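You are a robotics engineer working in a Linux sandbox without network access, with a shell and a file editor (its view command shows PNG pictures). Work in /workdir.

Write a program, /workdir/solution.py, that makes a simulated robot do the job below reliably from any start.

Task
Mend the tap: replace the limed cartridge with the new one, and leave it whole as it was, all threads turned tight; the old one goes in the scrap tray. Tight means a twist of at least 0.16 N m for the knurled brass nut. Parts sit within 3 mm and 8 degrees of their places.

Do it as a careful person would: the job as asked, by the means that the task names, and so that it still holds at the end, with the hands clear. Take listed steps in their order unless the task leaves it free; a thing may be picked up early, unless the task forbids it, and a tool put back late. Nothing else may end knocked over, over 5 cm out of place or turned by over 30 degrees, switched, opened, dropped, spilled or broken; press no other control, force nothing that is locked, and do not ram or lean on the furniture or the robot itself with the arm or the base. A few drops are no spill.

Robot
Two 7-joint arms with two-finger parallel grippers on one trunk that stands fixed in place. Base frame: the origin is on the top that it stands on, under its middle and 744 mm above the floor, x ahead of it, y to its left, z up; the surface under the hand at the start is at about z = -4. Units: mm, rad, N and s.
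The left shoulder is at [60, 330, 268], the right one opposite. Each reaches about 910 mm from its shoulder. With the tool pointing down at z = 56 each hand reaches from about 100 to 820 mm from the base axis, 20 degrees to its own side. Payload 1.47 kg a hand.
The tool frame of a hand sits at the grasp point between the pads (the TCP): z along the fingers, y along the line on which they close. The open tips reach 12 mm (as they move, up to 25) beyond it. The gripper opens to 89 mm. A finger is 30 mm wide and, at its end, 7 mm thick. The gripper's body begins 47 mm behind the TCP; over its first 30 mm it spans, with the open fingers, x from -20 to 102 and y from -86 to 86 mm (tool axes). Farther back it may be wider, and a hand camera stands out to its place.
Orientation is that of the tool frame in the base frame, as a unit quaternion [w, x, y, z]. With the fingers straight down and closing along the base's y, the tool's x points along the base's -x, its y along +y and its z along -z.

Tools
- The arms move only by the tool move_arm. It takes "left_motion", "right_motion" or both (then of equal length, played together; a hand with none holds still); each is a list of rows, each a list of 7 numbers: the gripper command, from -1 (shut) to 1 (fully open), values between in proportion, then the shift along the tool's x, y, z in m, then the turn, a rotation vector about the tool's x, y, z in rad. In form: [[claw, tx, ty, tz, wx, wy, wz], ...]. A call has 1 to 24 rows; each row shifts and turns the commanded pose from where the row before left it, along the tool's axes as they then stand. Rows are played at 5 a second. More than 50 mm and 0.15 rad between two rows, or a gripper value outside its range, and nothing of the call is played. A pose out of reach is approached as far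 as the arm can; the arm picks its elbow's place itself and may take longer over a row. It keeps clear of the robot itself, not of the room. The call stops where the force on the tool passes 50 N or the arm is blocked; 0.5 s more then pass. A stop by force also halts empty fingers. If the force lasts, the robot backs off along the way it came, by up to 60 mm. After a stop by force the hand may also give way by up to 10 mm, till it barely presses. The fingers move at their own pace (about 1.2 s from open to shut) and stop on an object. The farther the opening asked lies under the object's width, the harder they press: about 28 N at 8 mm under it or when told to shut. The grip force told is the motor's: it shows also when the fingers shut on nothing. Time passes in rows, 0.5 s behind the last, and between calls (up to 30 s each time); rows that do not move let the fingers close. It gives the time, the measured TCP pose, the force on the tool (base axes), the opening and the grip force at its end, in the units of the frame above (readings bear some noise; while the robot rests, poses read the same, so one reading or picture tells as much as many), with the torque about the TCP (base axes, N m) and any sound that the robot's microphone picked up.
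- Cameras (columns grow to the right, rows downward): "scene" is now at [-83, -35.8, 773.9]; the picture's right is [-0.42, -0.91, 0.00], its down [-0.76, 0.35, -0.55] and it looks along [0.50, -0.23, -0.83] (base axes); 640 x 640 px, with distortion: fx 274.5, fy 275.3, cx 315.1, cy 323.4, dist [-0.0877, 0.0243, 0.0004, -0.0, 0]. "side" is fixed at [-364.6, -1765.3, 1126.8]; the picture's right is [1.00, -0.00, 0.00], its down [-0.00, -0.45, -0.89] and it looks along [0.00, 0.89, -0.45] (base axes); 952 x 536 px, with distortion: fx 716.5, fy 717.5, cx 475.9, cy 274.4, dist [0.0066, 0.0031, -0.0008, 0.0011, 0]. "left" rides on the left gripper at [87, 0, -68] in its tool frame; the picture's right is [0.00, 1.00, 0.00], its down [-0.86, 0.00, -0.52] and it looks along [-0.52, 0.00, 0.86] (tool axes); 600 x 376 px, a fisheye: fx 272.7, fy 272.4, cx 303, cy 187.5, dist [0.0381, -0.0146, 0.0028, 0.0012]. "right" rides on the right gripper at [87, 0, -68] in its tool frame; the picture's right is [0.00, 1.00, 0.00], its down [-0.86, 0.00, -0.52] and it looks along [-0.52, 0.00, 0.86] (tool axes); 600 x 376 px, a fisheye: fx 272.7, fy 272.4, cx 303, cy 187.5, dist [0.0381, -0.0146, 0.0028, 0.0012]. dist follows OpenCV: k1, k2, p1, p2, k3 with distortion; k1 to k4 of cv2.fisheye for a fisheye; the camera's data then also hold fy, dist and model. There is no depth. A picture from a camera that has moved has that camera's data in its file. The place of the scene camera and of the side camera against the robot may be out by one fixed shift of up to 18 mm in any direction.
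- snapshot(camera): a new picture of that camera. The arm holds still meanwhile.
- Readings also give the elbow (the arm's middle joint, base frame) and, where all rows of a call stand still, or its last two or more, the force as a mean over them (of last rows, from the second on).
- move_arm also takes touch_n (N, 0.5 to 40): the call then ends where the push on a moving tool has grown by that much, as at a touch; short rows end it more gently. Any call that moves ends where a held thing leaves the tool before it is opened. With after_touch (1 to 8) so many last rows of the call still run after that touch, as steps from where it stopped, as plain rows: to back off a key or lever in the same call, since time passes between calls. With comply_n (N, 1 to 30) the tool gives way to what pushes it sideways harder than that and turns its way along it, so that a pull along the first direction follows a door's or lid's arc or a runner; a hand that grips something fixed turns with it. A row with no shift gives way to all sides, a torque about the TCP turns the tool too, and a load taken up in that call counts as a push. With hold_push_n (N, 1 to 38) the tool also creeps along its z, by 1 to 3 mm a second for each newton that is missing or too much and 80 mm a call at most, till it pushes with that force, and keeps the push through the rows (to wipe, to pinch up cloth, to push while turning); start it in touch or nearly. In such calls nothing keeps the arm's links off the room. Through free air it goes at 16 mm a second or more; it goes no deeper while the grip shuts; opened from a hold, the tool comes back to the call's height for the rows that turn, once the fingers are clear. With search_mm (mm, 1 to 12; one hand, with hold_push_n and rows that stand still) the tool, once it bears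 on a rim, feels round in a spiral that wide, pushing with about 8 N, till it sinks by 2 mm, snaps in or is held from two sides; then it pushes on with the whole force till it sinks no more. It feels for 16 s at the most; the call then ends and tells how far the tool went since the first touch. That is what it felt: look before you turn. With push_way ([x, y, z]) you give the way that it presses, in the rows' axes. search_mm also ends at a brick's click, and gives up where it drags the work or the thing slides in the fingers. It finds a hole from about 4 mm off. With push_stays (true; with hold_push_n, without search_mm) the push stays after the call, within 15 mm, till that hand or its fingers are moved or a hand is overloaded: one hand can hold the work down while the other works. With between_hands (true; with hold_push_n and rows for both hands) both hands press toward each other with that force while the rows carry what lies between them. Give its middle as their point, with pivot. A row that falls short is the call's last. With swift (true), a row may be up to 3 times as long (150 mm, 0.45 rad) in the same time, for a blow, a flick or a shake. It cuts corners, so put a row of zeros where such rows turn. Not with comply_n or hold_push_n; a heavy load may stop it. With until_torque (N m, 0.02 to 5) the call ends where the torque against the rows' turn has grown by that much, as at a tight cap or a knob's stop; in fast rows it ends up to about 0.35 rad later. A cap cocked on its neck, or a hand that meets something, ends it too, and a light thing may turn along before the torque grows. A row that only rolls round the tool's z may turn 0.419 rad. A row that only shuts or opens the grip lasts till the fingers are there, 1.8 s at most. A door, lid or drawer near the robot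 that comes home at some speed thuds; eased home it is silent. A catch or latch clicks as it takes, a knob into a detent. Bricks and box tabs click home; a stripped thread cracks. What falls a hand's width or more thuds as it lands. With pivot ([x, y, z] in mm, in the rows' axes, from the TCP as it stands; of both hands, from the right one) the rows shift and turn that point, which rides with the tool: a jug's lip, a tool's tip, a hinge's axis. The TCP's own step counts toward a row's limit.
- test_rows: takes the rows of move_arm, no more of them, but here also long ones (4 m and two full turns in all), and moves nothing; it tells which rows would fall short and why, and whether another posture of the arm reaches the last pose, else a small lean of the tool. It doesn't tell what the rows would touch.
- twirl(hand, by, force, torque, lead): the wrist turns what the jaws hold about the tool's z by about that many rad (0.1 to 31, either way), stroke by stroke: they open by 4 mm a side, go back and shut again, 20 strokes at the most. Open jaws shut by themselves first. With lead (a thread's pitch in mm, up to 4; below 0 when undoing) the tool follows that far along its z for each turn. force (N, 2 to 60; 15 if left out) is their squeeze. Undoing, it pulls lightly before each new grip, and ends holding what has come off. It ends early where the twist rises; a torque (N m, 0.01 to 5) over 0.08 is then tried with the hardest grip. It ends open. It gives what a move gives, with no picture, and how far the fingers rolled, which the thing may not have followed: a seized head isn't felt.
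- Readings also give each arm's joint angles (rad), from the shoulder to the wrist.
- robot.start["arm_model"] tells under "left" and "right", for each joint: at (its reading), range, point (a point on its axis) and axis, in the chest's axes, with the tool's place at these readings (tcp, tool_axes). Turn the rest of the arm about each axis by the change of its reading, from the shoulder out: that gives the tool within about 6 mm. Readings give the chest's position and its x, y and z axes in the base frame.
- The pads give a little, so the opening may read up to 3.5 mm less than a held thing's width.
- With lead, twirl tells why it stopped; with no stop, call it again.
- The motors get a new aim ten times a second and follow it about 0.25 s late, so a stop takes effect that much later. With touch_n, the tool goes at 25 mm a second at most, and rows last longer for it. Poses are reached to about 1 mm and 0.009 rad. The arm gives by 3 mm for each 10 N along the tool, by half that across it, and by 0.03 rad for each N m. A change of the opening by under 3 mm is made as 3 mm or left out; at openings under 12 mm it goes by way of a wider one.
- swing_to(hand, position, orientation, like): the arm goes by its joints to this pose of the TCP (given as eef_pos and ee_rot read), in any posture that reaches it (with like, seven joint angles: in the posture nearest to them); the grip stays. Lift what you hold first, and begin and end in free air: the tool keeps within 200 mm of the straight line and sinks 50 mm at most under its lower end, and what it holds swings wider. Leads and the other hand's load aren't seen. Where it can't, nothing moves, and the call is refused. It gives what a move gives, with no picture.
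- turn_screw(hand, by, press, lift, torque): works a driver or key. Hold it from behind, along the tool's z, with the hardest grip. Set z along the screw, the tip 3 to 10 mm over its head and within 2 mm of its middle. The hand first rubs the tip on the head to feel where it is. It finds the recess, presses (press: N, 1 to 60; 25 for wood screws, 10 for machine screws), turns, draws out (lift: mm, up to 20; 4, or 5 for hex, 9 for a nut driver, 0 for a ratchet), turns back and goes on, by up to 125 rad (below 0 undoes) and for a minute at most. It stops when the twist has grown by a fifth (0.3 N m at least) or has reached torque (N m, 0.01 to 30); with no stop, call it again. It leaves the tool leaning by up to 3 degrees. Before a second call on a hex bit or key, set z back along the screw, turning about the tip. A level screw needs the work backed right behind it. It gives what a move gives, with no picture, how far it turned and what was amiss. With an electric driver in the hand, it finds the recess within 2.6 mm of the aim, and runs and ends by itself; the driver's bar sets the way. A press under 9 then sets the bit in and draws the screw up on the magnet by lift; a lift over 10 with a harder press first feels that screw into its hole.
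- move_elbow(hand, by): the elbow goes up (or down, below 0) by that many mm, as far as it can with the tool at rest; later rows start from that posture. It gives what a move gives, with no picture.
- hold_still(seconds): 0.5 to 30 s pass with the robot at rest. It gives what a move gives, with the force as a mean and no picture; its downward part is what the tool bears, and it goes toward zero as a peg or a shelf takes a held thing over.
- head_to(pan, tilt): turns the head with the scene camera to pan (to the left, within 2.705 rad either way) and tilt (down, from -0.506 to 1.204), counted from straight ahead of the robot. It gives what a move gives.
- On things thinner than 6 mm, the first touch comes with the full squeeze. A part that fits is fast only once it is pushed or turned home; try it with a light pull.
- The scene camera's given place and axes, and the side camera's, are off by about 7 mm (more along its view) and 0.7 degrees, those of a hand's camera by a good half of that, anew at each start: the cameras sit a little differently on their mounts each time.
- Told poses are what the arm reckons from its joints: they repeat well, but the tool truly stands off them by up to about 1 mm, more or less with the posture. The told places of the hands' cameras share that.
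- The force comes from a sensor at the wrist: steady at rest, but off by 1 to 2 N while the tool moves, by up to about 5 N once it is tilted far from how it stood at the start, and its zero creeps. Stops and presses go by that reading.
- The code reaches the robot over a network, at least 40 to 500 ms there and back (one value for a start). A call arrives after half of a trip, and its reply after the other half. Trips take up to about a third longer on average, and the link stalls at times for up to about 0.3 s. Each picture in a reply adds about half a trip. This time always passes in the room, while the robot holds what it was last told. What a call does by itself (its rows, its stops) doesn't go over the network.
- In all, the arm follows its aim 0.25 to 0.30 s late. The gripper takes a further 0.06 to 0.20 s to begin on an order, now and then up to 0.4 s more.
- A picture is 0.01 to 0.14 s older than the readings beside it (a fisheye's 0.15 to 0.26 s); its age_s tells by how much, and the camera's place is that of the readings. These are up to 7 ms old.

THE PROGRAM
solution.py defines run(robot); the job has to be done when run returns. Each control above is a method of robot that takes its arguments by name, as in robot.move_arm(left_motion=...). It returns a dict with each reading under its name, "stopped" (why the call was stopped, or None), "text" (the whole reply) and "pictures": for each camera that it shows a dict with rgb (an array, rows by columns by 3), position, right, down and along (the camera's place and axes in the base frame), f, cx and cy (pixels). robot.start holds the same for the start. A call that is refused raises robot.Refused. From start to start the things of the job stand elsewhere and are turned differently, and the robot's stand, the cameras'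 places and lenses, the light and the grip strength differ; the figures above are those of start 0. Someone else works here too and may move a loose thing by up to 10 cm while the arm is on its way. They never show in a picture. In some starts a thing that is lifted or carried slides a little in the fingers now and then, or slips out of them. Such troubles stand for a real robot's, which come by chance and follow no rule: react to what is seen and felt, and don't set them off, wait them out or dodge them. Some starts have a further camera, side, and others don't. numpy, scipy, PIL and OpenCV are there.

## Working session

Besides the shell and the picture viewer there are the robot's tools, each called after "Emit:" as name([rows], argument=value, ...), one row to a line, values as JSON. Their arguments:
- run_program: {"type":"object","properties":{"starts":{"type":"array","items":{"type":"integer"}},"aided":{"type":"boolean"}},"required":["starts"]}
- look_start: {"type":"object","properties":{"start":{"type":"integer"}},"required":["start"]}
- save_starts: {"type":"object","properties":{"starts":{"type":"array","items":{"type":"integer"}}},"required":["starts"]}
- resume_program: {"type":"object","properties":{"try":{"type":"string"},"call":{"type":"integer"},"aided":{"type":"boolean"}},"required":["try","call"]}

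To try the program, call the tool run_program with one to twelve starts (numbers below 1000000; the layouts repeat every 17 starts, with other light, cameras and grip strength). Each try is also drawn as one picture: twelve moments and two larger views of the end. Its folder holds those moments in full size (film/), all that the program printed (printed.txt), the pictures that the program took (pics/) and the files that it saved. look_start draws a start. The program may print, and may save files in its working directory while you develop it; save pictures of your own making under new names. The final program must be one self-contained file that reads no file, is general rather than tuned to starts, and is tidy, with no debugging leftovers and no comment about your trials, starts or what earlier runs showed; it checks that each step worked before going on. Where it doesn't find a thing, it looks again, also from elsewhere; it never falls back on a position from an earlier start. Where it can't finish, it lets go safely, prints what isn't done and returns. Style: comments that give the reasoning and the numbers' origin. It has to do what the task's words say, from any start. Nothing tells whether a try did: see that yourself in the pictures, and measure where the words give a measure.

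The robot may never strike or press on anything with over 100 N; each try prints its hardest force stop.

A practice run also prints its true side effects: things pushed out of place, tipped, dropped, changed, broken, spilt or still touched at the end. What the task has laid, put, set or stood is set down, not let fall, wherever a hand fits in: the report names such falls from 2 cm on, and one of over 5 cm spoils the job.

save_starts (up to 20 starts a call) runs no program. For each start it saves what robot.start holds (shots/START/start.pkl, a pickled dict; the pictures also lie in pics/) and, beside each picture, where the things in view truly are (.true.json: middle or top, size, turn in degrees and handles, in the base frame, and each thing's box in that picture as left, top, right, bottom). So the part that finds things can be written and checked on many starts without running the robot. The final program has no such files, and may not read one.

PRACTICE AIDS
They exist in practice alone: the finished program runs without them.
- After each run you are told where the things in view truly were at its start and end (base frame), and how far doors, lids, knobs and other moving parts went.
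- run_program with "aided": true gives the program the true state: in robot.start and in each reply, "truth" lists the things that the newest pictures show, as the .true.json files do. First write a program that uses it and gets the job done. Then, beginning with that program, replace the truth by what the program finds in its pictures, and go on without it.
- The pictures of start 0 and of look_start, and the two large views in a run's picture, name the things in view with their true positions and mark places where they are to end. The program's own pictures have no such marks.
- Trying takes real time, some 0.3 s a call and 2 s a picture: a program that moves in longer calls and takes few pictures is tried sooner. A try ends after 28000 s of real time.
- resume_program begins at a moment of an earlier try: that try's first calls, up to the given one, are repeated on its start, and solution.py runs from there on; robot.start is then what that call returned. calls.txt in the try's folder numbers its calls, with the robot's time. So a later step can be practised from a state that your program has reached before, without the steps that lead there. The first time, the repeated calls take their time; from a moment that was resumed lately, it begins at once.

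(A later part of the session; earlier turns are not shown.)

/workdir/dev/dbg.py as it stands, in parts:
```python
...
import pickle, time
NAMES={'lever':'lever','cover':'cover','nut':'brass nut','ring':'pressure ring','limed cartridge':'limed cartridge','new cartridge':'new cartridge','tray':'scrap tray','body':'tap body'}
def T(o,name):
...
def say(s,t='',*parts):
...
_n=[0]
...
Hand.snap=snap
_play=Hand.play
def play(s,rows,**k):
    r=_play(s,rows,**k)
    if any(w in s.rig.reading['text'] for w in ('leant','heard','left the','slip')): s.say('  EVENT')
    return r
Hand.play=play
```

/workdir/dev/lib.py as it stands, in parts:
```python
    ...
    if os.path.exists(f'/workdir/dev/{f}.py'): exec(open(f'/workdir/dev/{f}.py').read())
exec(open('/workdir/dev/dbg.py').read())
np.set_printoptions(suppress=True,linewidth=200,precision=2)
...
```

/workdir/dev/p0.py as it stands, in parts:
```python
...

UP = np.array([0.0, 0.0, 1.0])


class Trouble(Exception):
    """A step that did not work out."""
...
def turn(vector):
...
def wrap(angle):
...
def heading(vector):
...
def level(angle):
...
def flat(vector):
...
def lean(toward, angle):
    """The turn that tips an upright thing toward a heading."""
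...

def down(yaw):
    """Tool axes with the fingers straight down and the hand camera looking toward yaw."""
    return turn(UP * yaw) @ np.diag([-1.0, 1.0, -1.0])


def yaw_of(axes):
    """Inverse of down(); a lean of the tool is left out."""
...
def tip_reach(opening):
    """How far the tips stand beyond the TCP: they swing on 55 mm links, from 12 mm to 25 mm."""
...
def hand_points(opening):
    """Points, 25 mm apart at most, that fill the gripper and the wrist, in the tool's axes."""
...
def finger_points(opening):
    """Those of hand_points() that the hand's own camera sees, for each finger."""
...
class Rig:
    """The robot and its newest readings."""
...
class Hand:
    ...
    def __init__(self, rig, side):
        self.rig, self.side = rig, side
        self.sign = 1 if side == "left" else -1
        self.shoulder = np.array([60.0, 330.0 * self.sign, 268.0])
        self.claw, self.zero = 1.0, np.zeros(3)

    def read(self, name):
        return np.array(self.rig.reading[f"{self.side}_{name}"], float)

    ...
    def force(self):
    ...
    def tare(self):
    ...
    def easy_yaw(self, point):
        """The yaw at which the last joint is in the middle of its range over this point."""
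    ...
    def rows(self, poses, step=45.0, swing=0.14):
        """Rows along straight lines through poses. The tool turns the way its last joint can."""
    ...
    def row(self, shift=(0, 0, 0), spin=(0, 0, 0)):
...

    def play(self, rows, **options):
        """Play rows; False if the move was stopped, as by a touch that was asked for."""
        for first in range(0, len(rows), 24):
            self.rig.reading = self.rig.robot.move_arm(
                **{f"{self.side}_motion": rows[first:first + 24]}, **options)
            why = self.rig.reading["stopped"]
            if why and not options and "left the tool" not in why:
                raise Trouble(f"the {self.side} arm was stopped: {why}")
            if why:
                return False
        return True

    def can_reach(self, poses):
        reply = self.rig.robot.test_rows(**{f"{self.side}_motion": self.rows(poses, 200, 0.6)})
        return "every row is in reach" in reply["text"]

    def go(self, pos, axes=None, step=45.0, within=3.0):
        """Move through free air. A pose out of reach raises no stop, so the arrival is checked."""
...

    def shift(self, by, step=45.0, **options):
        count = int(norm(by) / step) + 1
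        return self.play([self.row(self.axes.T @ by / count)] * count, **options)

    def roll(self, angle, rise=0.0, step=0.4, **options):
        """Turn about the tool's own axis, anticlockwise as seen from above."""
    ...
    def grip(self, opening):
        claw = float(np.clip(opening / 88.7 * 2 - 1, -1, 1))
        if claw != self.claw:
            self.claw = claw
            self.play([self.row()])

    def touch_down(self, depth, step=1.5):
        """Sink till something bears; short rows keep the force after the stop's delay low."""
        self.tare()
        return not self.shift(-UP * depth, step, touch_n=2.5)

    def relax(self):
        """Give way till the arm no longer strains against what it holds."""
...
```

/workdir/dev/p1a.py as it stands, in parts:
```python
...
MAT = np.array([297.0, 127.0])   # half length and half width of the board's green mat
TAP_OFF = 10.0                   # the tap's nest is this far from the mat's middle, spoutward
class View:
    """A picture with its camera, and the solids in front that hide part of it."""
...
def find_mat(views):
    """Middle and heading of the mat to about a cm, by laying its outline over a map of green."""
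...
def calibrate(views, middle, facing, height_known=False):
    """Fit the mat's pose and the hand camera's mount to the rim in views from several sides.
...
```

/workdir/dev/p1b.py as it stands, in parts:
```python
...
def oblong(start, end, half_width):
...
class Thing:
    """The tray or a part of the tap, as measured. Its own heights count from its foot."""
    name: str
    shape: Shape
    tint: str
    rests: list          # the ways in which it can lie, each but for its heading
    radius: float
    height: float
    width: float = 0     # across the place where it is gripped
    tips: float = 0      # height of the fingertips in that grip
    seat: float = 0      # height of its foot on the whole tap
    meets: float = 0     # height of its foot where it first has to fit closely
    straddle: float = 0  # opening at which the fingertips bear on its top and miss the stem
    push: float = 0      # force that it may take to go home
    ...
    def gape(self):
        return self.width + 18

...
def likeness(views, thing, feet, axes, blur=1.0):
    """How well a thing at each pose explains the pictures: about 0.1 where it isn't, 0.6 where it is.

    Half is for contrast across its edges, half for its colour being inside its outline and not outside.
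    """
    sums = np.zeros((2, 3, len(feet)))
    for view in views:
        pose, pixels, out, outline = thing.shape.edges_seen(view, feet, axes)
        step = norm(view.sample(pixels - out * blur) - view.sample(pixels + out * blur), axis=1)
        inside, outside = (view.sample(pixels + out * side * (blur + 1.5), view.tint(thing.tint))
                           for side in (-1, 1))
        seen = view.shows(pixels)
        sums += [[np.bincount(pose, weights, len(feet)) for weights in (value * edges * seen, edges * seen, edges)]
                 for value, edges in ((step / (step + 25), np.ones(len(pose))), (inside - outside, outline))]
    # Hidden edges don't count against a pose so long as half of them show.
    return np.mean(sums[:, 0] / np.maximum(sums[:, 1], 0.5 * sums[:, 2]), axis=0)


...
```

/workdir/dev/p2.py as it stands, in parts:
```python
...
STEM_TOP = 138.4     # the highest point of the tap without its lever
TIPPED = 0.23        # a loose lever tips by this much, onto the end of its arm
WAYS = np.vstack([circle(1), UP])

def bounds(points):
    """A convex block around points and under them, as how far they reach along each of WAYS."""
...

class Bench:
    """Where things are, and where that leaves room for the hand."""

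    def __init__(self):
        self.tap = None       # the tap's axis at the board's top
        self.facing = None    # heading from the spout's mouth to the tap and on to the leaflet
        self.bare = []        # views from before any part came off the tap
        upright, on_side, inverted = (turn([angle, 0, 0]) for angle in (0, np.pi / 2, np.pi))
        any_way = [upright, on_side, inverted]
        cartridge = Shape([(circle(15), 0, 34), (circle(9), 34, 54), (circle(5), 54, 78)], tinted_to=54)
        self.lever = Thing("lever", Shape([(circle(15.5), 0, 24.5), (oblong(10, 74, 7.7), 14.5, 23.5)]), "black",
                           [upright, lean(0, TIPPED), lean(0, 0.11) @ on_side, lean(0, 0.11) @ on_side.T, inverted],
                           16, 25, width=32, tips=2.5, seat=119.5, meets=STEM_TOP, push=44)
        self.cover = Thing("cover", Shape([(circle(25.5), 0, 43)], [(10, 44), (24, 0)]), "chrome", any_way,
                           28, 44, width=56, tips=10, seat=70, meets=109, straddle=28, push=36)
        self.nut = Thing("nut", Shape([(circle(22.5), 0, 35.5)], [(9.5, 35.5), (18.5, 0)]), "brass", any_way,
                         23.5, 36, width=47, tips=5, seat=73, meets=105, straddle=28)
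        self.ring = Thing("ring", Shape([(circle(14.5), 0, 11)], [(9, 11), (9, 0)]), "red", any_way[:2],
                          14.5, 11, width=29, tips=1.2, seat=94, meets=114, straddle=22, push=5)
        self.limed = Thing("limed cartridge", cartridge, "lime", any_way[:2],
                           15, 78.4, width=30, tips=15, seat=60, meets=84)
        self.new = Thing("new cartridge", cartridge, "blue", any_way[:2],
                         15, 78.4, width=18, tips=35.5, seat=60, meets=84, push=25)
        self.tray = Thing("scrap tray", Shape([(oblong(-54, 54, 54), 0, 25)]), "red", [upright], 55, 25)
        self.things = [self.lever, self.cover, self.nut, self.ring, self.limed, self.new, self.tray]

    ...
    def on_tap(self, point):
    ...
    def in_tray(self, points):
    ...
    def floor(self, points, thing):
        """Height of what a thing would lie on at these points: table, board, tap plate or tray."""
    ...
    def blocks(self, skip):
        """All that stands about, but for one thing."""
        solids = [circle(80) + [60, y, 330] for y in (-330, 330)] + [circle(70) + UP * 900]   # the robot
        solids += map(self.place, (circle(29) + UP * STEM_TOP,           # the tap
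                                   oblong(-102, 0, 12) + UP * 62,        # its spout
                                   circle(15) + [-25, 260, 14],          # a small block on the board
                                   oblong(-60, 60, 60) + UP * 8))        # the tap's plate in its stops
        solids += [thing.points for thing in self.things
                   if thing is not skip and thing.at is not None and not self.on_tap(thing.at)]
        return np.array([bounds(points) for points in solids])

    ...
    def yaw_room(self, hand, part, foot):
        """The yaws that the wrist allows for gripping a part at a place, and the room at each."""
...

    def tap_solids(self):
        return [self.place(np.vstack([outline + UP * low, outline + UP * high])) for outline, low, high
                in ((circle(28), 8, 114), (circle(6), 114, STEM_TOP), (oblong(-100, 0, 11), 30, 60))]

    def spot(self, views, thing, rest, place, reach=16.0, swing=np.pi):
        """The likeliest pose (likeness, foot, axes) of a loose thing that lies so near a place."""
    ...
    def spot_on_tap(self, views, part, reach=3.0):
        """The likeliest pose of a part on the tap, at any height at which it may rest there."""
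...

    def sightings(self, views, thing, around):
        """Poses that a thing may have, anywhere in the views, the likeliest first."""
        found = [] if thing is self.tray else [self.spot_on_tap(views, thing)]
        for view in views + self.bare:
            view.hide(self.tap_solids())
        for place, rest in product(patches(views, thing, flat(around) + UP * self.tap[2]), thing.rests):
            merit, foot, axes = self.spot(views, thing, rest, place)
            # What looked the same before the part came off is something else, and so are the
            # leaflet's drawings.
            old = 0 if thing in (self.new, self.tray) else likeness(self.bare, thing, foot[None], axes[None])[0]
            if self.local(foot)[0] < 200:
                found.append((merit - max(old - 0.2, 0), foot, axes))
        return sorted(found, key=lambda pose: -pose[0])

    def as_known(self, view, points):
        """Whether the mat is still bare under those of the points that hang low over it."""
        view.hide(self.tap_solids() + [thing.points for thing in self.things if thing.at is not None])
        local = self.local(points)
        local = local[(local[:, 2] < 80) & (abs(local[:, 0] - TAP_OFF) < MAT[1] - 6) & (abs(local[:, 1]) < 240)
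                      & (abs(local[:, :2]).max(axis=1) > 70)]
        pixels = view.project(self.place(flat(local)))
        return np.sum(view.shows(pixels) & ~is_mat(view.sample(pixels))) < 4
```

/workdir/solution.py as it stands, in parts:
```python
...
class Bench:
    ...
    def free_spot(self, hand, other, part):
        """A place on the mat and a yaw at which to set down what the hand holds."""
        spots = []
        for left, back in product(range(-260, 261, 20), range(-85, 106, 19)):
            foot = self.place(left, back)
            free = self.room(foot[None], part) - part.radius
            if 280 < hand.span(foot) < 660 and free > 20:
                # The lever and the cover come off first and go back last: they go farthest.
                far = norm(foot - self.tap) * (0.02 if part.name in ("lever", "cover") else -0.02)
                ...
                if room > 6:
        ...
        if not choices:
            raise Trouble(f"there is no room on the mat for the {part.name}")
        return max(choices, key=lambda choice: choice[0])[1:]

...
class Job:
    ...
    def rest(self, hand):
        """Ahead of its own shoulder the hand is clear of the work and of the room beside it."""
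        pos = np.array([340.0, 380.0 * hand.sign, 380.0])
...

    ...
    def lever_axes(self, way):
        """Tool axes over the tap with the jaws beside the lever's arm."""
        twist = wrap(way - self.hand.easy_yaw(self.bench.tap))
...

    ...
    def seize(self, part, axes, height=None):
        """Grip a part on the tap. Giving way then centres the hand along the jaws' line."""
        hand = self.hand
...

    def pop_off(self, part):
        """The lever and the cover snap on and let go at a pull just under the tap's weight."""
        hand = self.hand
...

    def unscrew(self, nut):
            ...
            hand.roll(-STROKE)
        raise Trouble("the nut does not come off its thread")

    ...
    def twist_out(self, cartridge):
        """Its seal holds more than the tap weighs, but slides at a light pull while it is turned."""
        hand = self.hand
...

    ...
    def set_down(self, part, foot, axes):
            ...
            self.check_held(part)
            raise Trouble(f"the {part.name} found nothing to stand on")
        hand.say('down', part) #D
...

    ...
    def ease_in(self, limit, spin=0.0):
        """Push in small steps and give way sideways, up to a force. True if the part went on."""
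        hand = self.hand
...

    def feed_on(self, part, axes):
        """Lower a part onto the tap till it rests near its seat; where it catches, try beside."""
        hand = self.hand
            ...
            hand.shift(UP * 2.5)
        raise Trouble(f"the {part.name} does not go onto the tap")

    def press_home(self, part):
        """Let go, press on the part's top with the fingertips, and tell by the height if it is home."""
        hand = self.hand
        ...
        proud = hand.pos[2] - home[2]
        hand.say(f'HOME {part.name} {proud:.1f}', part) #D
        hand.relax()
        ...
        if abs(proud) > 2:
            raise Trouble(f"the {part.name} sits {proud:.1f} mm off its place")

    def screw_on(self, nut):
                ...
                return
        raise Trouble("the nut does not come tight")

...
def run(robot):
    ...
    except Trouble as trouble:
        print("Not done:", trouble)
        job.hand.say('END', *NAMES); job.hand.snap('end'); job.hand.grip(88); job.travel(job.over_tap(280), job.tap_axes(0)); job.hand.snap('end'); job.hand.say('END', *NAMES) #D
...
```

View /tmp/a.png

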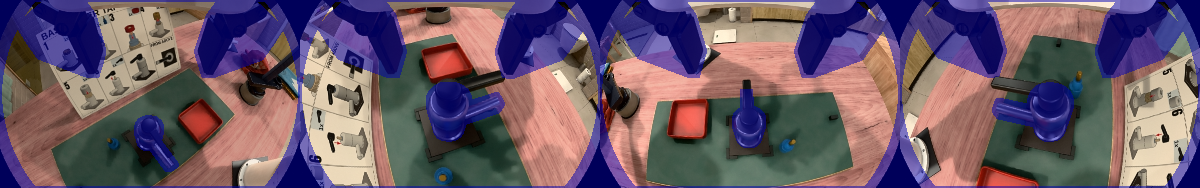

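```bash
cd /workdir; python - <<'E'
s=open('dev/p0.py').read()
s=s.replace("""        self.claw, self.zero = 1.0, np.zeros(3)
""","""        self.claw, self.zero = 1.0, np.zeros(3)
        self.load = None     # the part in the fingers
        self.grasp = None    # its foot and its axes in the tool's axes, and the opening on it
""")
a=s.index("    def play("); b=s.index("    def can_reach")
s=s[:a]+'''    def play(self, rows, **options):
        """Play rows; False if a stop that was asked for ended them. A load is checked each time."""
        for first in range(0, len(rows), 24):
            self.rig.reading = self.rig.robot.move_arm(
                **{f"{self.side}_motion": rows[first:first + 24]}, **options)
            why = self.rig.reading["stopped"] or ""
            # Empty fingers get this stop too, on leaving a part that they pressed on.
            left = "left the tool" in why
            if self.load and (left or self.opening < self.grasp[2] - 3):
                raise Trouble(f"the {self.load.name} slipped in the fingers")
            if why and not (options or left):
                raise Trouble(f"the {self.side} arm was stopped: {why}")
            if why:
                return False
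        return True

'''+s[b:]
s=s.replace('''    def shift(self''','''    def creep(self, pos, axes):
        """Move where something might be in the way: slowly, and no farther than a light touch."""
        if not self.play(self.rows([(pos, axes)], 10), touch_n=7):
            self.shift(-self.axes[:, 2] * 12)
            raise Trouble("the hand met something on its way")
        if norm(self.pos - pos) > 0.8:
            self.go(pos, axes, within=0.8)

    def shift(self''')
s=s.replace('''    def touch_down''','''    def take(self, part, width):
        """Shut the fingers on a part, which from then on rides with the hand."""
        self.grip(0)
        self.say('take', part) #D
        if abs(self.opening - width) > 4:
            raise Trouble(f"the fingers did not get hold of the {part.name}")
        self.grasp = ((part.at - self.pos) @ self.axes, self.axes.T @ part.axes, self.opening)
        self.load, part.at = part, None

    def release(self):
        part, self.load = self.load, None
        part.at, part.axes = self.pos + self.axes @ self.grasp[0], self.axes @ self.grasp[1]
        self.grip(self.grasp[2] + GAPE)

    def load_points(self):
        return self.grasp[0] + self.load.shape.points @ self.grasp[1].T

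    def touch_down''')
s=s.replace('''UP = np.array([0.0, 0.0, 1.0])
''','''UP = np.array([0.0, 0.0, 1.0])
OPEN = 88.7          # the gripper's widest opening
GAPE = 18.0          # fingers that pass a part are this much wider apart than it is
''')
s=s.replace("opening / 88.7 * 2","opening / OPEN * 2")
s=s.replace('''def down(yaw):
    """Tool axes with the fingers straight down and the hand camera looking toward yaw."""
    return turn(UP * yaw) @ np.diag([-1.0, 1.0, -1.0])''','''def down(yaw, pitch=0.0):
    """Tool axes with the fingers down and the hand camera looking toward yaw; a pitch raises the camera."""
    return lean(yaw, pitch) @ turn(UP * yaw) @ np.diag([-1.0, 1.0, -1.0])''')
open('dev/p0.py','w').write(s)

s=open('dev/p1b.py').read()
s=s.replace("self.width + 18","self.width + GAPE")
s=s.replace("# the ways in which it can lie, each but for its heading","# the ways in which it can lie, but for its heading; the proper one first")
open('dev/p1b.py','w').write(s)

s=open('dev/p2.py').read()
s=s.replace("[upright, lean(0, TIPPED), lean","[lean(0, TIPPED), upright, lean")
s=s.replace("""                                   oblong(-60, 60, 60) + UP * 8))        # the tap's plate in its stops
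""","""                                   oblong(-50, 50, 50) + UP * 8))        # the tap's plate
        solids += [self.place(oblong(-15, 15, 15) + stop) for stop in oblong(-45, 45, 45) + UP * 8]
""")
s=s.replace("""WAYS = np""","""PITCHES = (-0.4, 1.1)   # between these the gripper's body stays off the mat with the tips on it
WAYS = np""")
s=s.replace('''class Bench:''','''def pitch_for(up):
    """The pitch that comes nearest to raising a direction given in tool axes, and what is then lacking."""
    middle = np.mean(PITCHES)
    wanted = middle + wrap(np.arctan2(up[0], -up[2]) - middle)
    pitch = np.clip(wanted, *PITCHES)
    return pitch, abs(wanted - pitch)


class Bench:''')
s=s.replace("""        upright, on_side""","""        self.used = []        # places chosen before for setting a part down
        upright, on_side""",1)
s=s.replace('''    def tap_solids''','''    def stands_free(self, part):
        """Whether a part is upright on the mat, and so near nothing that it might lean on it."""
        return (part.axes[2, 2] > 0.9 and self.floor(part.middle, part) == self.tap[2]
                and self.room(part.points, self.blocks(part)) > 3)

    def parking_poses(self, hand, other):
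        """Poses of the tool, the best first, that set its load on a free part of the mat, upright if it can be."""
        part, load = hand.load, hand.load_points()
        blocks, fingers = self.blocks(part), hand_points(hand.opening + GAPE)
        pitch, _ = pitch_for(hand.grasp[1] @ part.rests[0][2])
        places, poses = [], []
        for local in product(range(-80, 101, 20), range(-240, 241, 20), [0]):
            place = self.place(local)
            free = self.room(place[None], blocks) - part.radius
            if 280 < hand.span(place) < 660 and free > 20:
                # A part that may topple or roll needs mat around it; and the other arm needs room.
                edge = MAT[1] - abs(local[0] - TAP_OFF)
                cramp = max(0, 270 - other.span(place), 270 - norm(flat(other.pos - place)))
                again = sum(norm(place - old) < 30 for old in self.used)
                places.append((0.5 * min(free, 55) + 0.15 * min(edge, 70) - 0.03 * norm(local)
                               - 0.5 * cramp - 10 * again, place))
        for merit, place in sorted(places, key=lambda entry: -entry[0])[:25]:
            yaws, rooms = self.yaw_room(hand, part, place)
            for yaw in yaws:
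                axes = down(yaw, pitch)
                pos = hand.pos_to_set(place, axes)
                room = min(self.room(pos + fingers @ axes.T, blocks), self.room(pos + load @ axes.T, blocks) - 10)
                on_mat = abs(self.local(pos + load @ axes.T)[:, 0] - TAP_OFF).max() < MAT[1]
                wrist = hand.span(pos - 247 * axes[:, 2])
                if room > 6 and on_mat and 250 < wrist < 670:
                    poses.append((merit + 15 * np.mean(rooms > 15) + min(room, 30)
                                  - 3 * abs(wrap(yaw - yaw_of(hand.axes))), pos, axes))
        return [pose[1:] for pose in sorted(poses, key=lambda pose: -pose[0])]

    def rescue_poses(self, hand, part):
        """Poses of the tool, the best first, for gripping a part that lies anyhow across its widest.

        Gripped at one end of the range of pitches and set down at the other, it gets a quarter turn.
        """
        top, blocks, width = part.axes[:, 2], self.blocks(part), 2 * part.radius
        # High on the part, so that the fingers' corners are off the mat when it stands again.
        centre = part.at + top * min(0.62 * part.height, 25)
        if abs(top[2]) < 0.5:
            yaws = heading(top) + np.array([0, np.pi])
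        elif part is self.lever:
            yaws = part.way + np.array([0, np.pi]) + (np.pi / 2 if top[2] < 0 else 0)
        else:
            yaws = hand.easy_yaw(centre) + np.linspace(-2.2, 2.2, 15)
        if part is self.lever and top[2] < 0.5:
            # It has to turn about its arm, so one finger passes that, on the last 12 mm of the hub.
            centre = part.at - top * 3
            blocks = np.vstack([blocks, bounds(part.points[part.shape.points[:, 0] > 20])])
        fingers, shut, poses = hand_points(width + GAPE), hand_points(width), []
        for yaw, pitch, aside, rise in product(yaws, (-0.4, -0.2, 0, 0.4, 0.8, 1.0), (0, -6, 6), (0, 5)):
            axes = down(yaw, pitch)
            pos = centre + axes @ [aside, 0, 10 - tip_reach(width)]
            pos[2] = max(pos[2], part.points[:, 2].min() + 1.5 - (shut @ axes[2]).min()) + rise
            room = self.room(pos + fingers @ axes.T, blocks)
            _, lacking = pitch_for(top @ axes)
            if room > 0:
                poses.append((min(room, 6) - 12 * lacking - 3 * abs(pitch) - 0.3 * (abs(aside) + rise)
                              - 0.3 * abs(hand.twist(pos, axes)), pos, axes))
        return [pose[1:] for pose in sorted(poses, key=lambda pose: -pose[0])]

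    def tap_solids''')
open('dev/p2.py','w').write(s)

s=open('dev/p0.py').read()
s=s.replace('''    def touch_down''','''    def pos_to_set(self, place, axes):
        """Where the TCP is when, with these tool axes, the load rests on a place."""
        foot, held, _ = self.grasp
        middle = axes @ (foot + held @ self.load.shape.middle)
        return place - flat(middle) - UP * (self.load_points() @ axes[2]).min()

    def touch_down''')
open('dev/p0.py','w').write(s)
E
cat > dev/p3.py <<'E'
# ---------------------------------------------------------------- the job

SEEN = 0.42          # likeness from which a thing counts as found; its surroundings reach about 0.35
LEAD = 2.0           # of the nut's thread
STROKE = 4.4         # of the wrist's last joint, which ends at 3.05 rad either way
TIGHT = 0.26         # N m: well over the 0.16 asked for, and under the 0.3 that undoing takes


class Job:
    def __init__(self, robot):
        self.rig, self.bench = Rig(robot), Bench()
        self.hand, self.other = Hand(self.rig, "left"), Hand(self.rig, "right")
        self.mount = np.zeros(6)   # how the working hand's camera is off its told pose
        self.lever_way = None      # where the lever pointed at the start

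    # ------------------------------------------------------------ moving about

    def rest(self, hand):
        """Ahead of its own shoulder the hand is clear of the work and of the room beside it."""
        pos = np.array([310.0, 430.0 * hand.sign, 380.0])
        hand.go(pos, down(hand.easy_yaw(pos) + np.clip(hand.twist(), -2.2, 2.2)), within=40)

    def over_tap(self, height):
        return self.bench.tap + UP * height

    def tap_axes(self, twist):
        return down(self.hand.easy_yaw(self.bench.tap) + twist)

    def lever_axes(self):
        """Tool axes over the tap with the jaws beside the lever's arm."""
        twist = wrap(self.bench.lever.way - self.hand.easy_yaw(self.bench.tap))
        return self.tap_axes(min(twist, wrap(twist + np.pi), key=abs))

    def way_over(self, pos, axes):
        """Poses that lead straight up and then across to over a place, with all above the tap."""
        hand = self.hand
        points = np.vstack([hand_points(hand.opening)] + ([hand.load_points()] if hand.load else []))
        height = self.over_tap(STEM_TOP + 14)[2] - min((points @ up).min() for up in (axes[2], hand.axes[2]))
        rise = [(flat(hand.pos) + UP * height, hand.axes)] if hand.pos[2] < height - 3 else []
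        return rise + [(flat(pos) + UP * max(height, pos[2]), axes)]

    def go_over(self, pos, axes, within=5.0):
        for pose in self.way_over(pos, axes):
            self.hand.go(*pose, step=25 if self.hand.load else 40, within=within)

    def reachable(self, poses, complaint):
        """The first of the poses that the arm can get to; near misses of one are not tried again."""
        missed = []
        for pos, axes in poses:
            if not any(norm(pos - old) < 30 and norm(axes - old_axes) < 0.2 for old, old_axes in missed):
                if self.hand.can_reach(self.way_over(pos, axes) + [(pos, axes)]):
                    return pos, axes
                missed.append((pos, axes))
        raise Trouble(complaint)

    # ------------------------------------------------------------ looking

    def look(self):
        hand = self.hand
        in_front = finger_points(hand.opening) + ([hand.load_points()] if hand.load else [])
        picture = self.rig.robot.snapshot(camera=hand.side)["pictures"][hand.side]
        return View(picture, self.mount, [hand.pos + points @ hand.axes.T for points in in_front])

    def look_around(self, place, heights=(195, 195, 195, 195)):
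        """Views from four sides, with the hand as near over a place as its reach allows."""
        hand, views = self.hand, []
        span, side = hand.span(place), np.copysign(1, hand.twist())
        place = place + level(hand.easy_yaw(place)) * (span - np.clip(span, 250, 640))
        if not hand.load:
            hand.grip(OPEN)
        for twist, height in zip((2.0, 0.7, -0.6, -1.9), heights):
            self.go_over(place + UP * height, down(hand.easy_yaw(place) + side * twist), within=40)
            views.append(self.look())
        return views

    def first_look(self):
        """The mat by the head's camera; if too little of it shows, with the arms aside and the head turned."""
        robot, views = self.rig.robot, []
        for pan in (None, 0.0, 0.7, -0.7):
            if pan is not None:
                self.rest(self.hand)
                self.rest(self.other)
                robot.head_to(pan=pan, tilt=0.95)
            views.append(View(robot.snapshot(camera="scene")["pictures"]["scene"]))
            green_share, middle, facing = find_mat(views)
            if green_share > 0.55:
                return middle, facing
        raise Trouble("the work board is not to be seen")

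    def locate_tap(self, height_known):
        """Calibrate the camera on the mat's rim; the lever then shows the tap's axis and its front."""
        bench, lever = self.bench, self.bench.lever
        bench.tap, facing, self.mount, fitted = calibrate(bench.bare, bench.tap, bench.facing, height_known)
        merit, lever.at, lever.axes = bench.spot_on_tap(bench.bare, lever, reach=TAP_OFF + 5)
        print('CAL', bench.tap, facing, self.mount, fitted, merit, lever.at) #D
        if fitted < 250 or merit < SEEN:
            raise Trouble("the tap is not to be seen on its board")
        bench.tap[:2] = lever.at[:2]
        bench.facing = facing if np.cos(lever.way - facing) < 0 else facing + np.pi

    def survey(self):
        bench = self.bench
        bench.tap, bench.facing = self.first_look()
        ends = bench.place([[0, -170, 0], [0, 170, 0]])
        self.hand, self.other = sorted((self.hand, self.other), key=lambda hand: hand.span(ends).max())
        hand = self.hand
        self.rest(self.other)
        # Views from different heights tell a turn of the camera on its mount from a shift.
        bench.bare = self.look_around(bench.tap, heights=(330, 200, 280, 200))
        self.locate_tap(height_known=False)
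        # They can't tell its height on the mount from the board's: that takes a touch on the lever.
        hand.grip(0)
        top = bench.lever.height + tip_reach(0)
        hand.go(bench.lever.at + UP * (top + 18), self.lever_axes())
        if not hand.touch_down(34):
            raise Trouble("the lever is not where the camera shows it")
        bench.tap[2] = hand.pos[2] - top - bench.lever.seat
        hand.shift(UP * 14)
        self.locate_tap(height_known=True)
        self.lever_way = bench.lever.way
        for part in (bench.lever, bench.cover, bench.nut, bench.ring, bench.limed):
            part.at = self.over_tap(part.seat)
        for thing in (bench.tray, bench.new):
            if not self.recognise(thing, bench.bare, bench.tap):
                self.find(thing, bench.tap)

    def recognise(self, thing, views, around):
        merit, foot, axes = self.bench.sighting(views, thing, around)
        self.hand.seen('SIGHT', thing, merit, foot, axes) #D
        if merit > SEEN:
            thing.at, thing.axes = foot, axes
        return merit > SEEN

    def views_of(self, point):
        """Views of a point from over the board, where the hand is clear of the leaflet and the trunk."""
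        bench = self.bench
        return self.look_around(bench.place(np.clip(bench.local(point), [-70, -200, 0], [110, 200, 0])))

    def find(self, thing, around):
        """Seek a thing around a point, then from both ends of the board; from afar, look again closely."""
        for point in (around, *self.bench.place([[0, 170, 0], [0, -170, 0]])):
            if self.recognise(thing, self.views_of(point), point) and (
                    norm(flat(thing.at - point)) < 90 or self.recognise(thing, self.views_of(thing.at), thing.at)):
                return
        raise Trouble(f"the {thing.name} is nowhere to be seen")

    def still_there(self, thing, view):
        """Whether a loose thing lies about as it did; if so, its place is brought up to date."""
        merit, foot, axes = self.bench.spot([view], thing, thing.axes, thing.middle, reach=8, swing=0.3)
        self.hand.seen('still', thing, merit, foot, axes) #D
        if merit > SEEN:
            thing.at, thing.axes = foot, axes
        return merit > SEEN

    def way_is_free(self, view, points):
        """Whether the mat is bare under points; if not, something was moved, and all is looked at anew."""
        bench = self.bench
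        if bench.is_bare(view, points):
            return True
        print('RETRY not bare') #D
        views = self.views_of(self.hand.pos)
        for thing in bench.things:
            if thing.at is not None and not bench.on_tap(thing.at):
                self.recognise(thing, views, thing.at)
        return False

    # ------------------------------------------------------------ taking off the tap

    def seize(self, part, axes, height=None):
        """Grip a part on the tap. Giving way then centres the hand along the jaws' line."""
        hand = self.hand
        pos = self.over_tap(self.bench.local(part.at)[2] + part.hold if height is None else height)
        if abs(hand.opening - part.gape) > 4:
            hand.grip(part.gape)
        if norm(hand.pos - pos) > 25:
            self.go_over(self.over_tap(182), axes)
        elif norm(hand.axes - axes) > 0.1:
            hand.go(hand.pos, axes)
        hand.creep(pos, axes)
        hand.tare()
        hand.take(part, part.width)
        hand.relax()
        jaws = flat(hand.axes[:, 1])
        self.bench.tap += jaws * ((hand.pos - self.bench.tap) @ jaws)

    def pop_off(self, part):
        """The lever and the cover snap on and let go at a pull just under the tap's weight."""
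        hand = self.hand
        if part is self.bench.lever:
            self.seize(part, self.lever_axes())
        else:
            # Two grips at right angles tell the tap's axis by feel, better than the camera does.
            side = np.copysign(1, hand.twist())
            self.seize(part, self.tap_axes(side * 1.2))
            hand.release()
            self.seize(part, self.tap_axes(side * (1.2 - np.pi / 2)))
        hand.shift(UP * 9)
        hand.say('POP', part, 'body') #D

    def unscrew(self, nut):
        hand = self.hand
        rise = LEAD * STROKE / (2 * np.pi)
        for stroke in range(9):
            self.seize(nut, self.tap_axes(-STROKE / 2), nut.seat + nut.hold + min(stroke * rise, 6))
            hand.roll(STROKE, rise)
            # A trial lift takes 5 N on the thread and only the nut's weight off it.
            hand.shift(UP * 3)
            hand.say('stroke', nut) #D
            if hand.force[2] > -2.5:
                hand.shift(UP * 3)
                if hand.force[2] > -2.5:
                    return
            hand.relax()
            hand.release()
            hand.roll(-STROKE)
        raise Trouble("the nut does not come off its thread")

    def twist_out(self, cartridge):
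        """Its seal holds more than the tap weighs, but slides at a light pull while it is turned."""
        hand = self.hand
        # First half way, which bares more of its body for the grip that carries it.
        for goal in (cartridge.seat + 10, cartridge.meets + 3):
            if hand.load:
                hand.release()
            foot = self.bench.local(cartridge.at)[2]
            tips = max(foot + cartridge.tips, cartridge.meets + 2)   # over the tap's neck
            self.seize(cartridge, self.tap_axes(-1.8), tips + tip_reach(cartridge.width))
            end, way = hand.pos[2] + goal - foot, 1
            for _ in range(30):
                if hand.pos[2] > end:
                    break
                way = -np.sign(hand.twist()) if abs(hand.twist()) > 1.7 else way
                hand.roll(0.5 * way, np.clip(0.4 * (hand.force[2] + 11), -2, 3), step=0.17)
                hand.say('twist', cartridge, 'body') #D
            else:
                raise Trouble(f"the {cartridge.name} does not come out")
            hand.relax()

    def lift_clear(self):
        """Lift the load off the tap. Were the tap hanging on, its weight would show within a few mm."""
        hand, part = self.hand, self.hand.load
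        if hand.force[2] > -6:
            hand.shift(UP * 5)
        if hand.force[2] < -6:
            hand.relax()
            hand.release()
            raise Trouble(f"the {part.name} does not come off the tap")
        self.go_over(hand.pos, hand.axes)
        hand.say('off', part, 'body') #D

    def take_off(self, part):
        bench = self.bench
        if part in (bench.lever, bench.cover):
            self.pop_off(part)
        elif part is bench.nut:
            self.unscrew(part)
        elif part is bench.ring:
            self.seize(part, self.tap_axes(np.clip(self.hand.twist(), -1.5, 1.5)))
        else:
            self.twist_out(part)
        self.lift_clear()

    # ------------------------------------------------------------ setting down and picking up

    def set_down(self, pos, axes):
        """From over the place. The hand slows down above where a part that it lost would stand."""
        hand, part = self.hand, self.hand.load
        hand.go(pos + UP * (part.height - part.tips + 12), axes, step=25)
        hand.creep(pos + UP * 12, axes)
        if not hand.touch_down(22, step=2):
            raise Trouble(f"the {part.name} found nothing to stand on")
        hand.say('down', part) #D
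        hand.release()
        hand.go(hand.pos - axes[:, 2] * (part.height - part.tips + 25), step=20, within=15)

    def park(self, part):
        hand, bench = self.hand, self.bench
        for _ in range(3):
            pos, axes = self.reachable(bench.parking_poses(hand, self.other),
                                       f"there is no room on the mat for the {part.name}")
            bench.used.append(flat(pos) + UP * bench.tap[2])
            self.go_over(pos, axes)
            points = np.vstack([hand.load_points(), *finger_points(part.gape)])
            if self.way_is_free(self.look(), pos + points @ axes.T):
                return self.set_down(pos, axes)
        raise Trouble(f"the mat is not bare where the {part.name} could go")

    def tray_pose(self):
        """The tool's pose for setting its load in the tray; at the ends of the arm's reach it leans."""
        hand, tray = self.hand, self.bench.tray.at
        span, out = hand.span(tray), hand.easy_yaw(tray) + np.pi
        nearer = np.clip(np.clip(span, 300, 650) - span, -15, 15)
        # The wrist is about 330 mm over the load's foot, and has to stay 270 to 680 mm from the shoulder.
        axes = down(out + np.pi, np.arcsin((span + nearer - np.clip(span + nearer, 270, 680)) / 330))
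        return hand.pos_to_set(tray + level(out) * nearer + UP * 4, axes), axes

    def scrap(self, part):
        bench = self.bench
        self.go_over(*self.tray_pose())
        if not self.still_there(bench.tray, self.look()):
            self.find(bench.tray, bench.tray.at)
        self.go_over(*self.tray_pose())
        self.set_down(*self.tray_pose())
        part.axes = part.rests[0]
        if not self.still_there(part, self.look()):
            self.find(part, part.at)
        if not bench.in_tray(part.middle):
            raise Trouble(f"the {part.name} is not in the tray")

    def grip_yaws(self, part):
        """Yaws for gripping a standing part: if there is room, two at right angles, which centre it."""
        yaws, rooms = self.bench.yaw_room(self.hand, part, part.at)
        if part is self.bench.lever:
            def ease(side):
                twists = abs(wrap(side + np.array([part.way - self.hand.easy_yaw(part.at),
                                                   self.lever_way - self.hand.easy_yaw(self.bench.tap)])))
                return min(rooms[np.argmin(abs(wrap(yaws - part.way - side)))], 8) - 8 * twists.max()
            return [part.way + max((0, np.pi), key=ease)]
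        pairs = np.minimum(rooms[:-8], rooms[8:])
        best = np.argmax(np.minimum(pairs, 25) - 0.1 * abs(np.arange(15) - 7))
        return [yaws[best], yaws[best + 8]] if pairs[best] > 4 else [yaws[np.argmax(rooms)]]

    def pick_up(self, part):
        """Grip a standing part as it is to go on. It is looked at from above, and again at the last moment."""
        hand = self.hand
        tip = turn(np.cross(UP, part.axes[:, 2]))
        axes = tip @ down(self.grip_yaws(part)[0])
        hand.grip(part.gape)
        self.go_over(part.at, axes)
        view, fingers = self.look(), np.vstack(finger_points(part.gape)) - UP * part.hold
        if not (self.still_there(part, view) and self.way_is_free(view, part.at + fingers @ axes.T)):
            raise Trouble(f"the {part.name} or something near it has moved")
        hand.go(part.at - axes[:, 2] * (part.height + tip_reach(part.gape) + 25), axes, step=30)
        if not self.still_there(part, self.look()):
            raise Trouble(f"the {part.name} has moved")
        pos = part.at - axes[:, 2] * part.hold
        for yaw in self.grip_yaws(part):
            if hand.load:
                hand.release()
            axes = tip @ down(yaw)
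            hand.go(pos + axes[:, 2] * ((hand.pos - pos) @ axes[:, 2]), axes)
            hand.creep(pos, axes)
            hand.take(part, part.width)

    def rescue(self, part):
        """Move a fallen part to a free place, and turn it toward upright as far as one grip can."""
        hand = self.hand
        pos, axes = self.reachable(self.bench.rescue_poses(hand, part), f"the hand can't get at the {part.name}")
        hand.grip(2 * part.radius + GAPE)
        self.go_over(pos, axes)
        hand.creep(pos, axes)
        hand.take(part, 2 * part.radius)
        self.park(part)

    # ------------------------------------------------------------ putting on the tap

    def ease_in(self, limit, spin=0.0):
        """Push in small steps and give way sideways, up to a force. True if the part went on."""
        hand = self.hand
        start = hand.pos[2]
        for _ in range(14):
            if hand.force[2] > limit or hand.pos[2] < start - 4:
                break
            push = flat(hand.force) * hand.GIVE - UP * 1.3
            hand.play([hand.row(hand.axes.T @ push, UP * spin)])
            hand.say('  ease') #D
        return hand.pos[2] < start - 4

    def feed_on(self, part, axes):
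        """Lower a part onto the tap till it rests near its seat; where it catches, try beside."""
        hand = self.hand
        home = self.over_tap(part.seat + part.hold)
        self.go_over(home, axes, within=1.0)
        hand.say('over', part) #D
        if part.meets < STEM_TOP:
            hand.touch_down(STEM_TOP - part.meets + 6, step=3)
        around = [level(angle) * radius for radius, count in ((1.3, 4), (2.5, 8))
                  for angle in np.arange(count) * 2 * np.pi / count]
        for offset in [np.zeros(3)] + around:
            hand.go(flat(home + axes @ offset) + UP * hand.pos[2], axes, within=0.5)
            hand.tare()
            for _ in range(4):
                hand.shift(UP * (home[2] - 2 - hand.pos[2]), 1.2, touch_n=2.5)
                hand.say(f'TOUCH {part.name} gap {hand.pos[2] - home[2]:.1f} off {offset.round(1)}', part) #D
                # Seal, thread and snaps begin within 13 mm of the seat; a rim stops it 19 mm or more over it.
                if hand.pos[2] < home[2] + 13:
                    return
                if part is self.bench.new:
                    if self.ease_in(12, 0.1):
                        return
                    break
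                if not self.ease_in(4):
                    break
            hand.relax()
            hand.shift(UP * 2.5)
        raise Trouble(f"the {part.name} does not go onto the tap")

    def press_home(self, part):
        """Let go, press on the part's top with the fingertips, and tell by the height if it is home."""
        hand = self.hand
        hand.relax()
        hand.release()
        home = self.over_tap(part.seat + part.height + tip_reach(part.straddle))
        above = 32 if part is self.bench.new else 14
        hand.go(home + UP * above, step=15, within=0.8)
        hand.grip(part.straddle)
        if not hand.touch_down(above + 4):
            raise Trouble(f"the {part.name} is not to be felt on the tap")
        for _ in range(30):
            if hand.force[2] > part.push - 1 or "snap" in self.rig.reading["text"]:
                break
            hand.shift(flat(hand.force) * 0.1 - UP * min(2.5, 0.4 * (part.push - hand.force[2]) + 0.3))
        proud = hand.pos[2] - home[2]
        hand.say(f'HOME {part.name} {proud:.1f}', part) #D
        hand.relax()
        hand.go(self.over_tap(190), step=20)
        if abs(proud) > 2:
            raise Trouble(f"the {part.name} sits {proud:.1f} mm off its place")

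    def screw_on(self, nut):
        hand = self.hand
        rise = LEAD * STROKE / (2 * np.pi)
        for stroke in range(1, 10):
            hand.shift(-UP * 1.0)
            stiff = not hand.roll(-STROKE, -rise, step=0.2, until_torque=0.12)
            hand.say('screw', nut) #D
            hand.release()
            if stiff:
                break
            hand.roll(STROKE)
            self.seize(nut, self.tap_axes(STROKE / 2), nut.seat + nut.hold + max(6.5 - stroke * rise, 0))
        self.seize(nut, self.tap_axes(max(hand.twist(), -1.0)), nut.seat + nut.hold)
        zero = hand.read("moment")[2]
        for _ in range(30):
            hand.roll(-0.04)
            hand.say('tighten', nut) #D
            if hand.read("moment")[2] - zero >= TIGHT:
                return
        raise Trouble("the nut does not come tight")

    def check_lever(self):
        lever = self.bench.lever
        self.hand.grip(OPEN)
        merit, lever.at, lever.axes = self.bench.spot_on_tap([self.look()], lever)
        self.hand.seen('AIM', lever, merit, lever.at, lever.axes); print('AIMED', np.degrees(wrap(lever.way - self.lever_way))) #D
        # Five of the eight degrees allowed; the rest is for the camera's error.
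        if abs(wrap(lever.way - self.lever_way)) > np.radians(5):
            raise Trouble("the lever does not point as it did")

    def put_on(self, part):
        bench = self.bench
        if part is bench.lever:
            axes = down(yaw_of(turn(UP * self.lever_way) @ self.hand.grasp[1].T))
        else:
            axes = self.tap_axes(STROKE / 2 if part is bench.nut else np.clip(self.hand.twist(), -0.6, 1.5))
        self.feed_on(part, axes)
        if part is bench.nut:
            self.screw_on(part)
        self.press_home(part)
        if part is bench.lever:
            self.check_lever()

    # ------------------------------------------------------------ the steps, and making good

    def let_go(self):
        """After a step has failed: park what the hand still carries, open it and take it up."""
        hand = self.hand
        # Fingers that lost their part take a second to shut.
        self.rig.reading = self.rig.robot.hold_still(seconds=1.5)
        if hand.load and hand.opening < min(hand.grasp[2] - 8, 15):
            hand.release()
        if hand.load:
            if self.bench.on_tap(hand.pos):
                self.lift_clear()
            self.park(hand.load)
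        hand.grip(hand.opening + 8)
        self.go_over(hand.pos, hand.axes, within=40)

    def recover(self, part):
        """Find out where a part is, and stand it up on the mat unless it is on the tap or done with."""
        bench = self.bench
        self.let_go()
        for _ in range(4):
            self.find(part, part.at)
            if bench.on_tap(part.at) or bench.stands_free(part) or self.scrapped(part):
                return
            self.rescue(part)
        raise Trouble(f"the {part.name} does not stand up")

    def scrapped(self, part):
        return part is self.bench.limed and self.bench.in_tray(part.middle)

    def move(self, part, deliver, tries=7):
        """Take a part from wherever it is and deliver it; when that goes wrong, make good and start over."""
        for number in range(tries):
            try:
                if number:
                    self.recover(part)
                if self.scrapped(part):
                    return
                (self.take_off if self.bench.on_tap(part.at) else self.pick_up)(part)
                return deliver(part)
            except Trouble as trouble:
                if number == tries - 1:
                    raise
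                print(f"Trying again: {trouble}.")
                self.hand.say('RETRY', part) #D

    def mend(self, steps):
        """Work off a list of steps; those that remain in it are not done."""
        self.survey()
        for part, deliver, words in list(steps):
            try:
                self.move(part, deliver)
                steps.remove((part, deliver, words))
            except Trouble as trouble:
                # With the old cartridge out but astray, the tap can still be made whole.
                if part is not self.bench.limed or self.hand.load or self.bench.on_tap(part.at):
                    raise
                print(f"Going on although {trouble}.")

    def withdraw(self):
        """Whatever the hand still holds is lowered till it bears, and the hand goes up clear."""
        hand = self.hand
        part, hand.load = hand.load, None
        if part and hand.opening > 8:
            hand.touch_down(250, step=3)
        hand.grip(hand.opening + GAPE)
        hand.go(flat(hand.pos) + UP * max(hand.pos[2], 300), within=60)


def run(robot):
    job = Job(robot)
    bench = job.bench
    outer = [bench.lever, bench.cover, bench.nut, bench.ring]
    steps = ([(part, job.park, "take off") for part in outer] + [(bench.limed, job.scrap, "scrap")]
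             + [(part, job.put_on, "put on") for part in [bench.new] + outer[::-1]])
    for stage in (lambda: job.mend(steps), job.withdraw):
        try:
            stage()
        except (Trouble, robot.Refused) as trouble:
            print(f"Stopped: {trouble}.")
    if steps:
        print("Not done:", ", ".join(f"{words} the {part.name}" for part, _, words in steps))
    else:
        print("The tap is mended and whole, and the limed cartridge is in the scrap tray.")
    print('\n'*3000) #D
E
python - <<'E'
s=open('/workdir/dev/p2.py').read()
s=s.replace("def as_known","def is_bare")
s=s.replace('''    def sightings(self, views, thing, around):
        """Poses that a thing may have, anywhere in the views, the likeliest first."""
        found = [] if thing is self.tray else [self.spot_on_tap(views, thing)]''','''    def sighting(self, views, thing, around):
        """The likeliest pose of a thing anywhere in the views, however it may lie."""
        found = [(0, None, None) if thing is self.tray else self.spot_on_tap(views, thing)]''')
s=s.replace("return sorted(found, key=lambda pose: -pose[0])","return max(found, key=lambda pose: pose[0])")
open('/workdir/dev/p2.py','w').write(s)
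s=open('/workdir/dev/dbg.py').read()
a=s.index('_n=[0]'); b=s.index('_play=')
s=s[:a]+'''_n=[0]; _last=[{}]
def seen(s,t,thing,merit,foot,axes):
    q=T(_last[0],thing.name); x=''
    if foot is None: return print(t,thing.name,'none')
    if q:
        c=foot+axes@[29.5*(thing.name=='lever'),0,thing.height/2]
        x=f"err {(c-q['centre']).round(1).tolist()} truetilt {q['tilt']}"+(f" dyaw {np.degrees(wrap(heading(axes[:,0])-np.radians(q['yaw']-90))):.1f}" if thing.name=='lever' else '')
    print(t,thing.name,'pic',_n[0],f'merit {merit:.2f}',foot.round(1).tolist(),'tilt',round(np.degrees(np.arccos(np.clip(axes[2,2],-1,1)))),x)
Hand.seen=seen
if 'Job' in globals():
    _init=Job.__init__
    class Spy:
        def __init__(s,r,job): s.r,s.job=r,job
        def __getattr__(s,n): return getattr(s.r,n)
        def snapshot(s,camera):
            o=s.r.snapshot(camera=camera); _n[0]+=1; j=s.job; h=j.hand; B=j.bench
            old={t['name']:t for t in _last[0].get('truth') or [] if 'centre' in t}; old.update({t['name']:t for t in o.get('truth') or [] if 'centre' in t}); _last[0]={'truth':list(old.values())}
            pickle.dump({'pic':o['pictures'][camera],'truth':o.get('truth'),'p':h.pos,'R':h.axes,'w':h.opening,'side':h.side,'mount':j.mount,'tap':B.tap,'facing':B.facing,'things':[(t.at,t.axes) for t in B.things],'load':h.load and h.load_points()},open(f'{_n[0]:03d}.pkl','wb'))
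            return o
    def init(s,robot): _init(s,Spy(robot,s)); globals()['JOB']=s
    Job.__init__=init
'''+'''_play=Hand.play
def play(s,rows,**k):
    try: return _play(s,rows,**k)
    finally:
        if any(w in s.rig.reading['text'] for w in ('leant','heard','left the','slip')): s.say('  EVENT')
Hand.play=play
'''
s=s.replace("'tray':'scrap tray'","'tray':'scrap tray','scrap tray':'scrap tray'")
open('/workdir/dev/dbg.py','w').write(s)
E
cat > dev/build.sh <<'E'
#!/bin/bash
cd /workdir
if [ "$1" = final ]; then cat dev/p0.py dev/p1a.py dev/p1b.py dev/p2.py dev/p3.py | grep -v '#D$' > solution.py
else cat dev/p0.py dev/p1a.py dev/p1b.py dev/p2.py dev/p3.py dev/dbg.py "$@" > solution.py; fi
python -c "import solution; solution.Bench()"; python -m pyflakes solution.py 2>/dev/null; wc -l solution.py
E
chmod +x dev/build.sh; dev/build.sh
```

```text
1380 solution.py
```

```bash
cd /workdir; python - <<'E'
s=open('dev/p3.py').read()
s=s.replace('''        hand = self.hand
        points = np.vstack([hand_points(hand.opening)] + ([hand.load_points()] if hand.load else []))
        height = self.over_tap(STEM_TOP + 14)[2] - min''','''        hand, bench = self.hand, self.bench
        points = np.vstack([hand_points(hand.opening)] + ([hand.load_points()] if hand.load else []))
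        tap_top = hand.load.meets if hand.load in (bench.limed, bench.new) else STEM_TOP
        height = bench.tap[2] + tap_top + 14 - min''')
s=s.replace('''    def go_over(self, pos, axes, within=5.0):
        for pose in self.way_over(pos, axes):
            self.hand.go(*pose, step=25 if self.hand.load else 40, within=within)
''','''    def go_over(self, pos, axes, within=5.0):
        *rise, across = self.way_over(pos, axes)
        for pose in rise:
            self.hand.go(*pose, step=15 if self.hand.load else 30, within=max(within, 5))
        self.hand.go(*across, step=25 if self.hand.load else 45, within=within)
''')
s=s.replace('''        if part.meets < STEM_TOP:
            hand.touch_down(STEM_TOP - part.meets + 6, step=3)
''','''        hand.touch_down(hand.pos[2] - self.over_tap(part.meets + 8 + part.hold)[2], step=3)
''')
s=s.replace('''        if hand.load:
            if self.bench.on_tap(hand.pos):''','''        if hand.load:
            hand.grasp = (*hand.grasp[:2], hand.opening)
            if self.bench.on_tap(hand.pos):''')
s=s.replace("hand.opening < min(hand.grasp[2] - 8, 15)","hand.opening < 6")
open('dev/p3.py','w').write(s)
E
dev/build.sh
cat > dev/sum.py <<'E'
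import sys,glob,re
for d in sorted(glob.glob(f'/workdir/runs/{sys.argv[1]}_start*'),key=lambda d:int(re.search(r'start(\d+)',d).group(1))):
    L=[l for l in open(d+'/printed.txt').read().split('\n') if l]
    ts=[re.search(r' t ([\d.]+)',l) for l in L]; ts=[t.group(1) for t in ts if t]
    print('==',d.split('/')[-1],ts[-1:],[l[:110] for l in L if l.startswith(('Stopped','Trace','Going'))],'DONE' if any(l.startswith('The tap is m') for l in L) else 'FAILED')
    for l in L:
        t=re.search(r' t ([\d.]+)',l); t=t.group(1) if t else ''
        if 'EVENT' in l and not ('pop' in l or 'snap' in l or 'left the' in l): print('    EVENT',t,l[l.rfind('['):][:130])
        if l.startswith(('Trying','RETRY not','INJECT')): print('   ',l[:150])
    f=lambda x:repr(x).replace("'",'').replace(', ',' ')
    print('    gaps',f([l.split()[1][:2]+l.split('gap ')[1].split()[0] for l in L if l.startswith('TOUCH')]),'home',f([l.split(' t ')[0].split()[-1] for l in L if l.startswith('HOME')]),'still',f([l.split()[1][:2]+l.split('merit 0')[1][:3] for l in L if l.startswith('still') and 'merit 0' in l]),'aim',f([l.split()[1][:4] for l in L if l.startswith('AIMED')]))
E
```

```text
1383 solution.py
```

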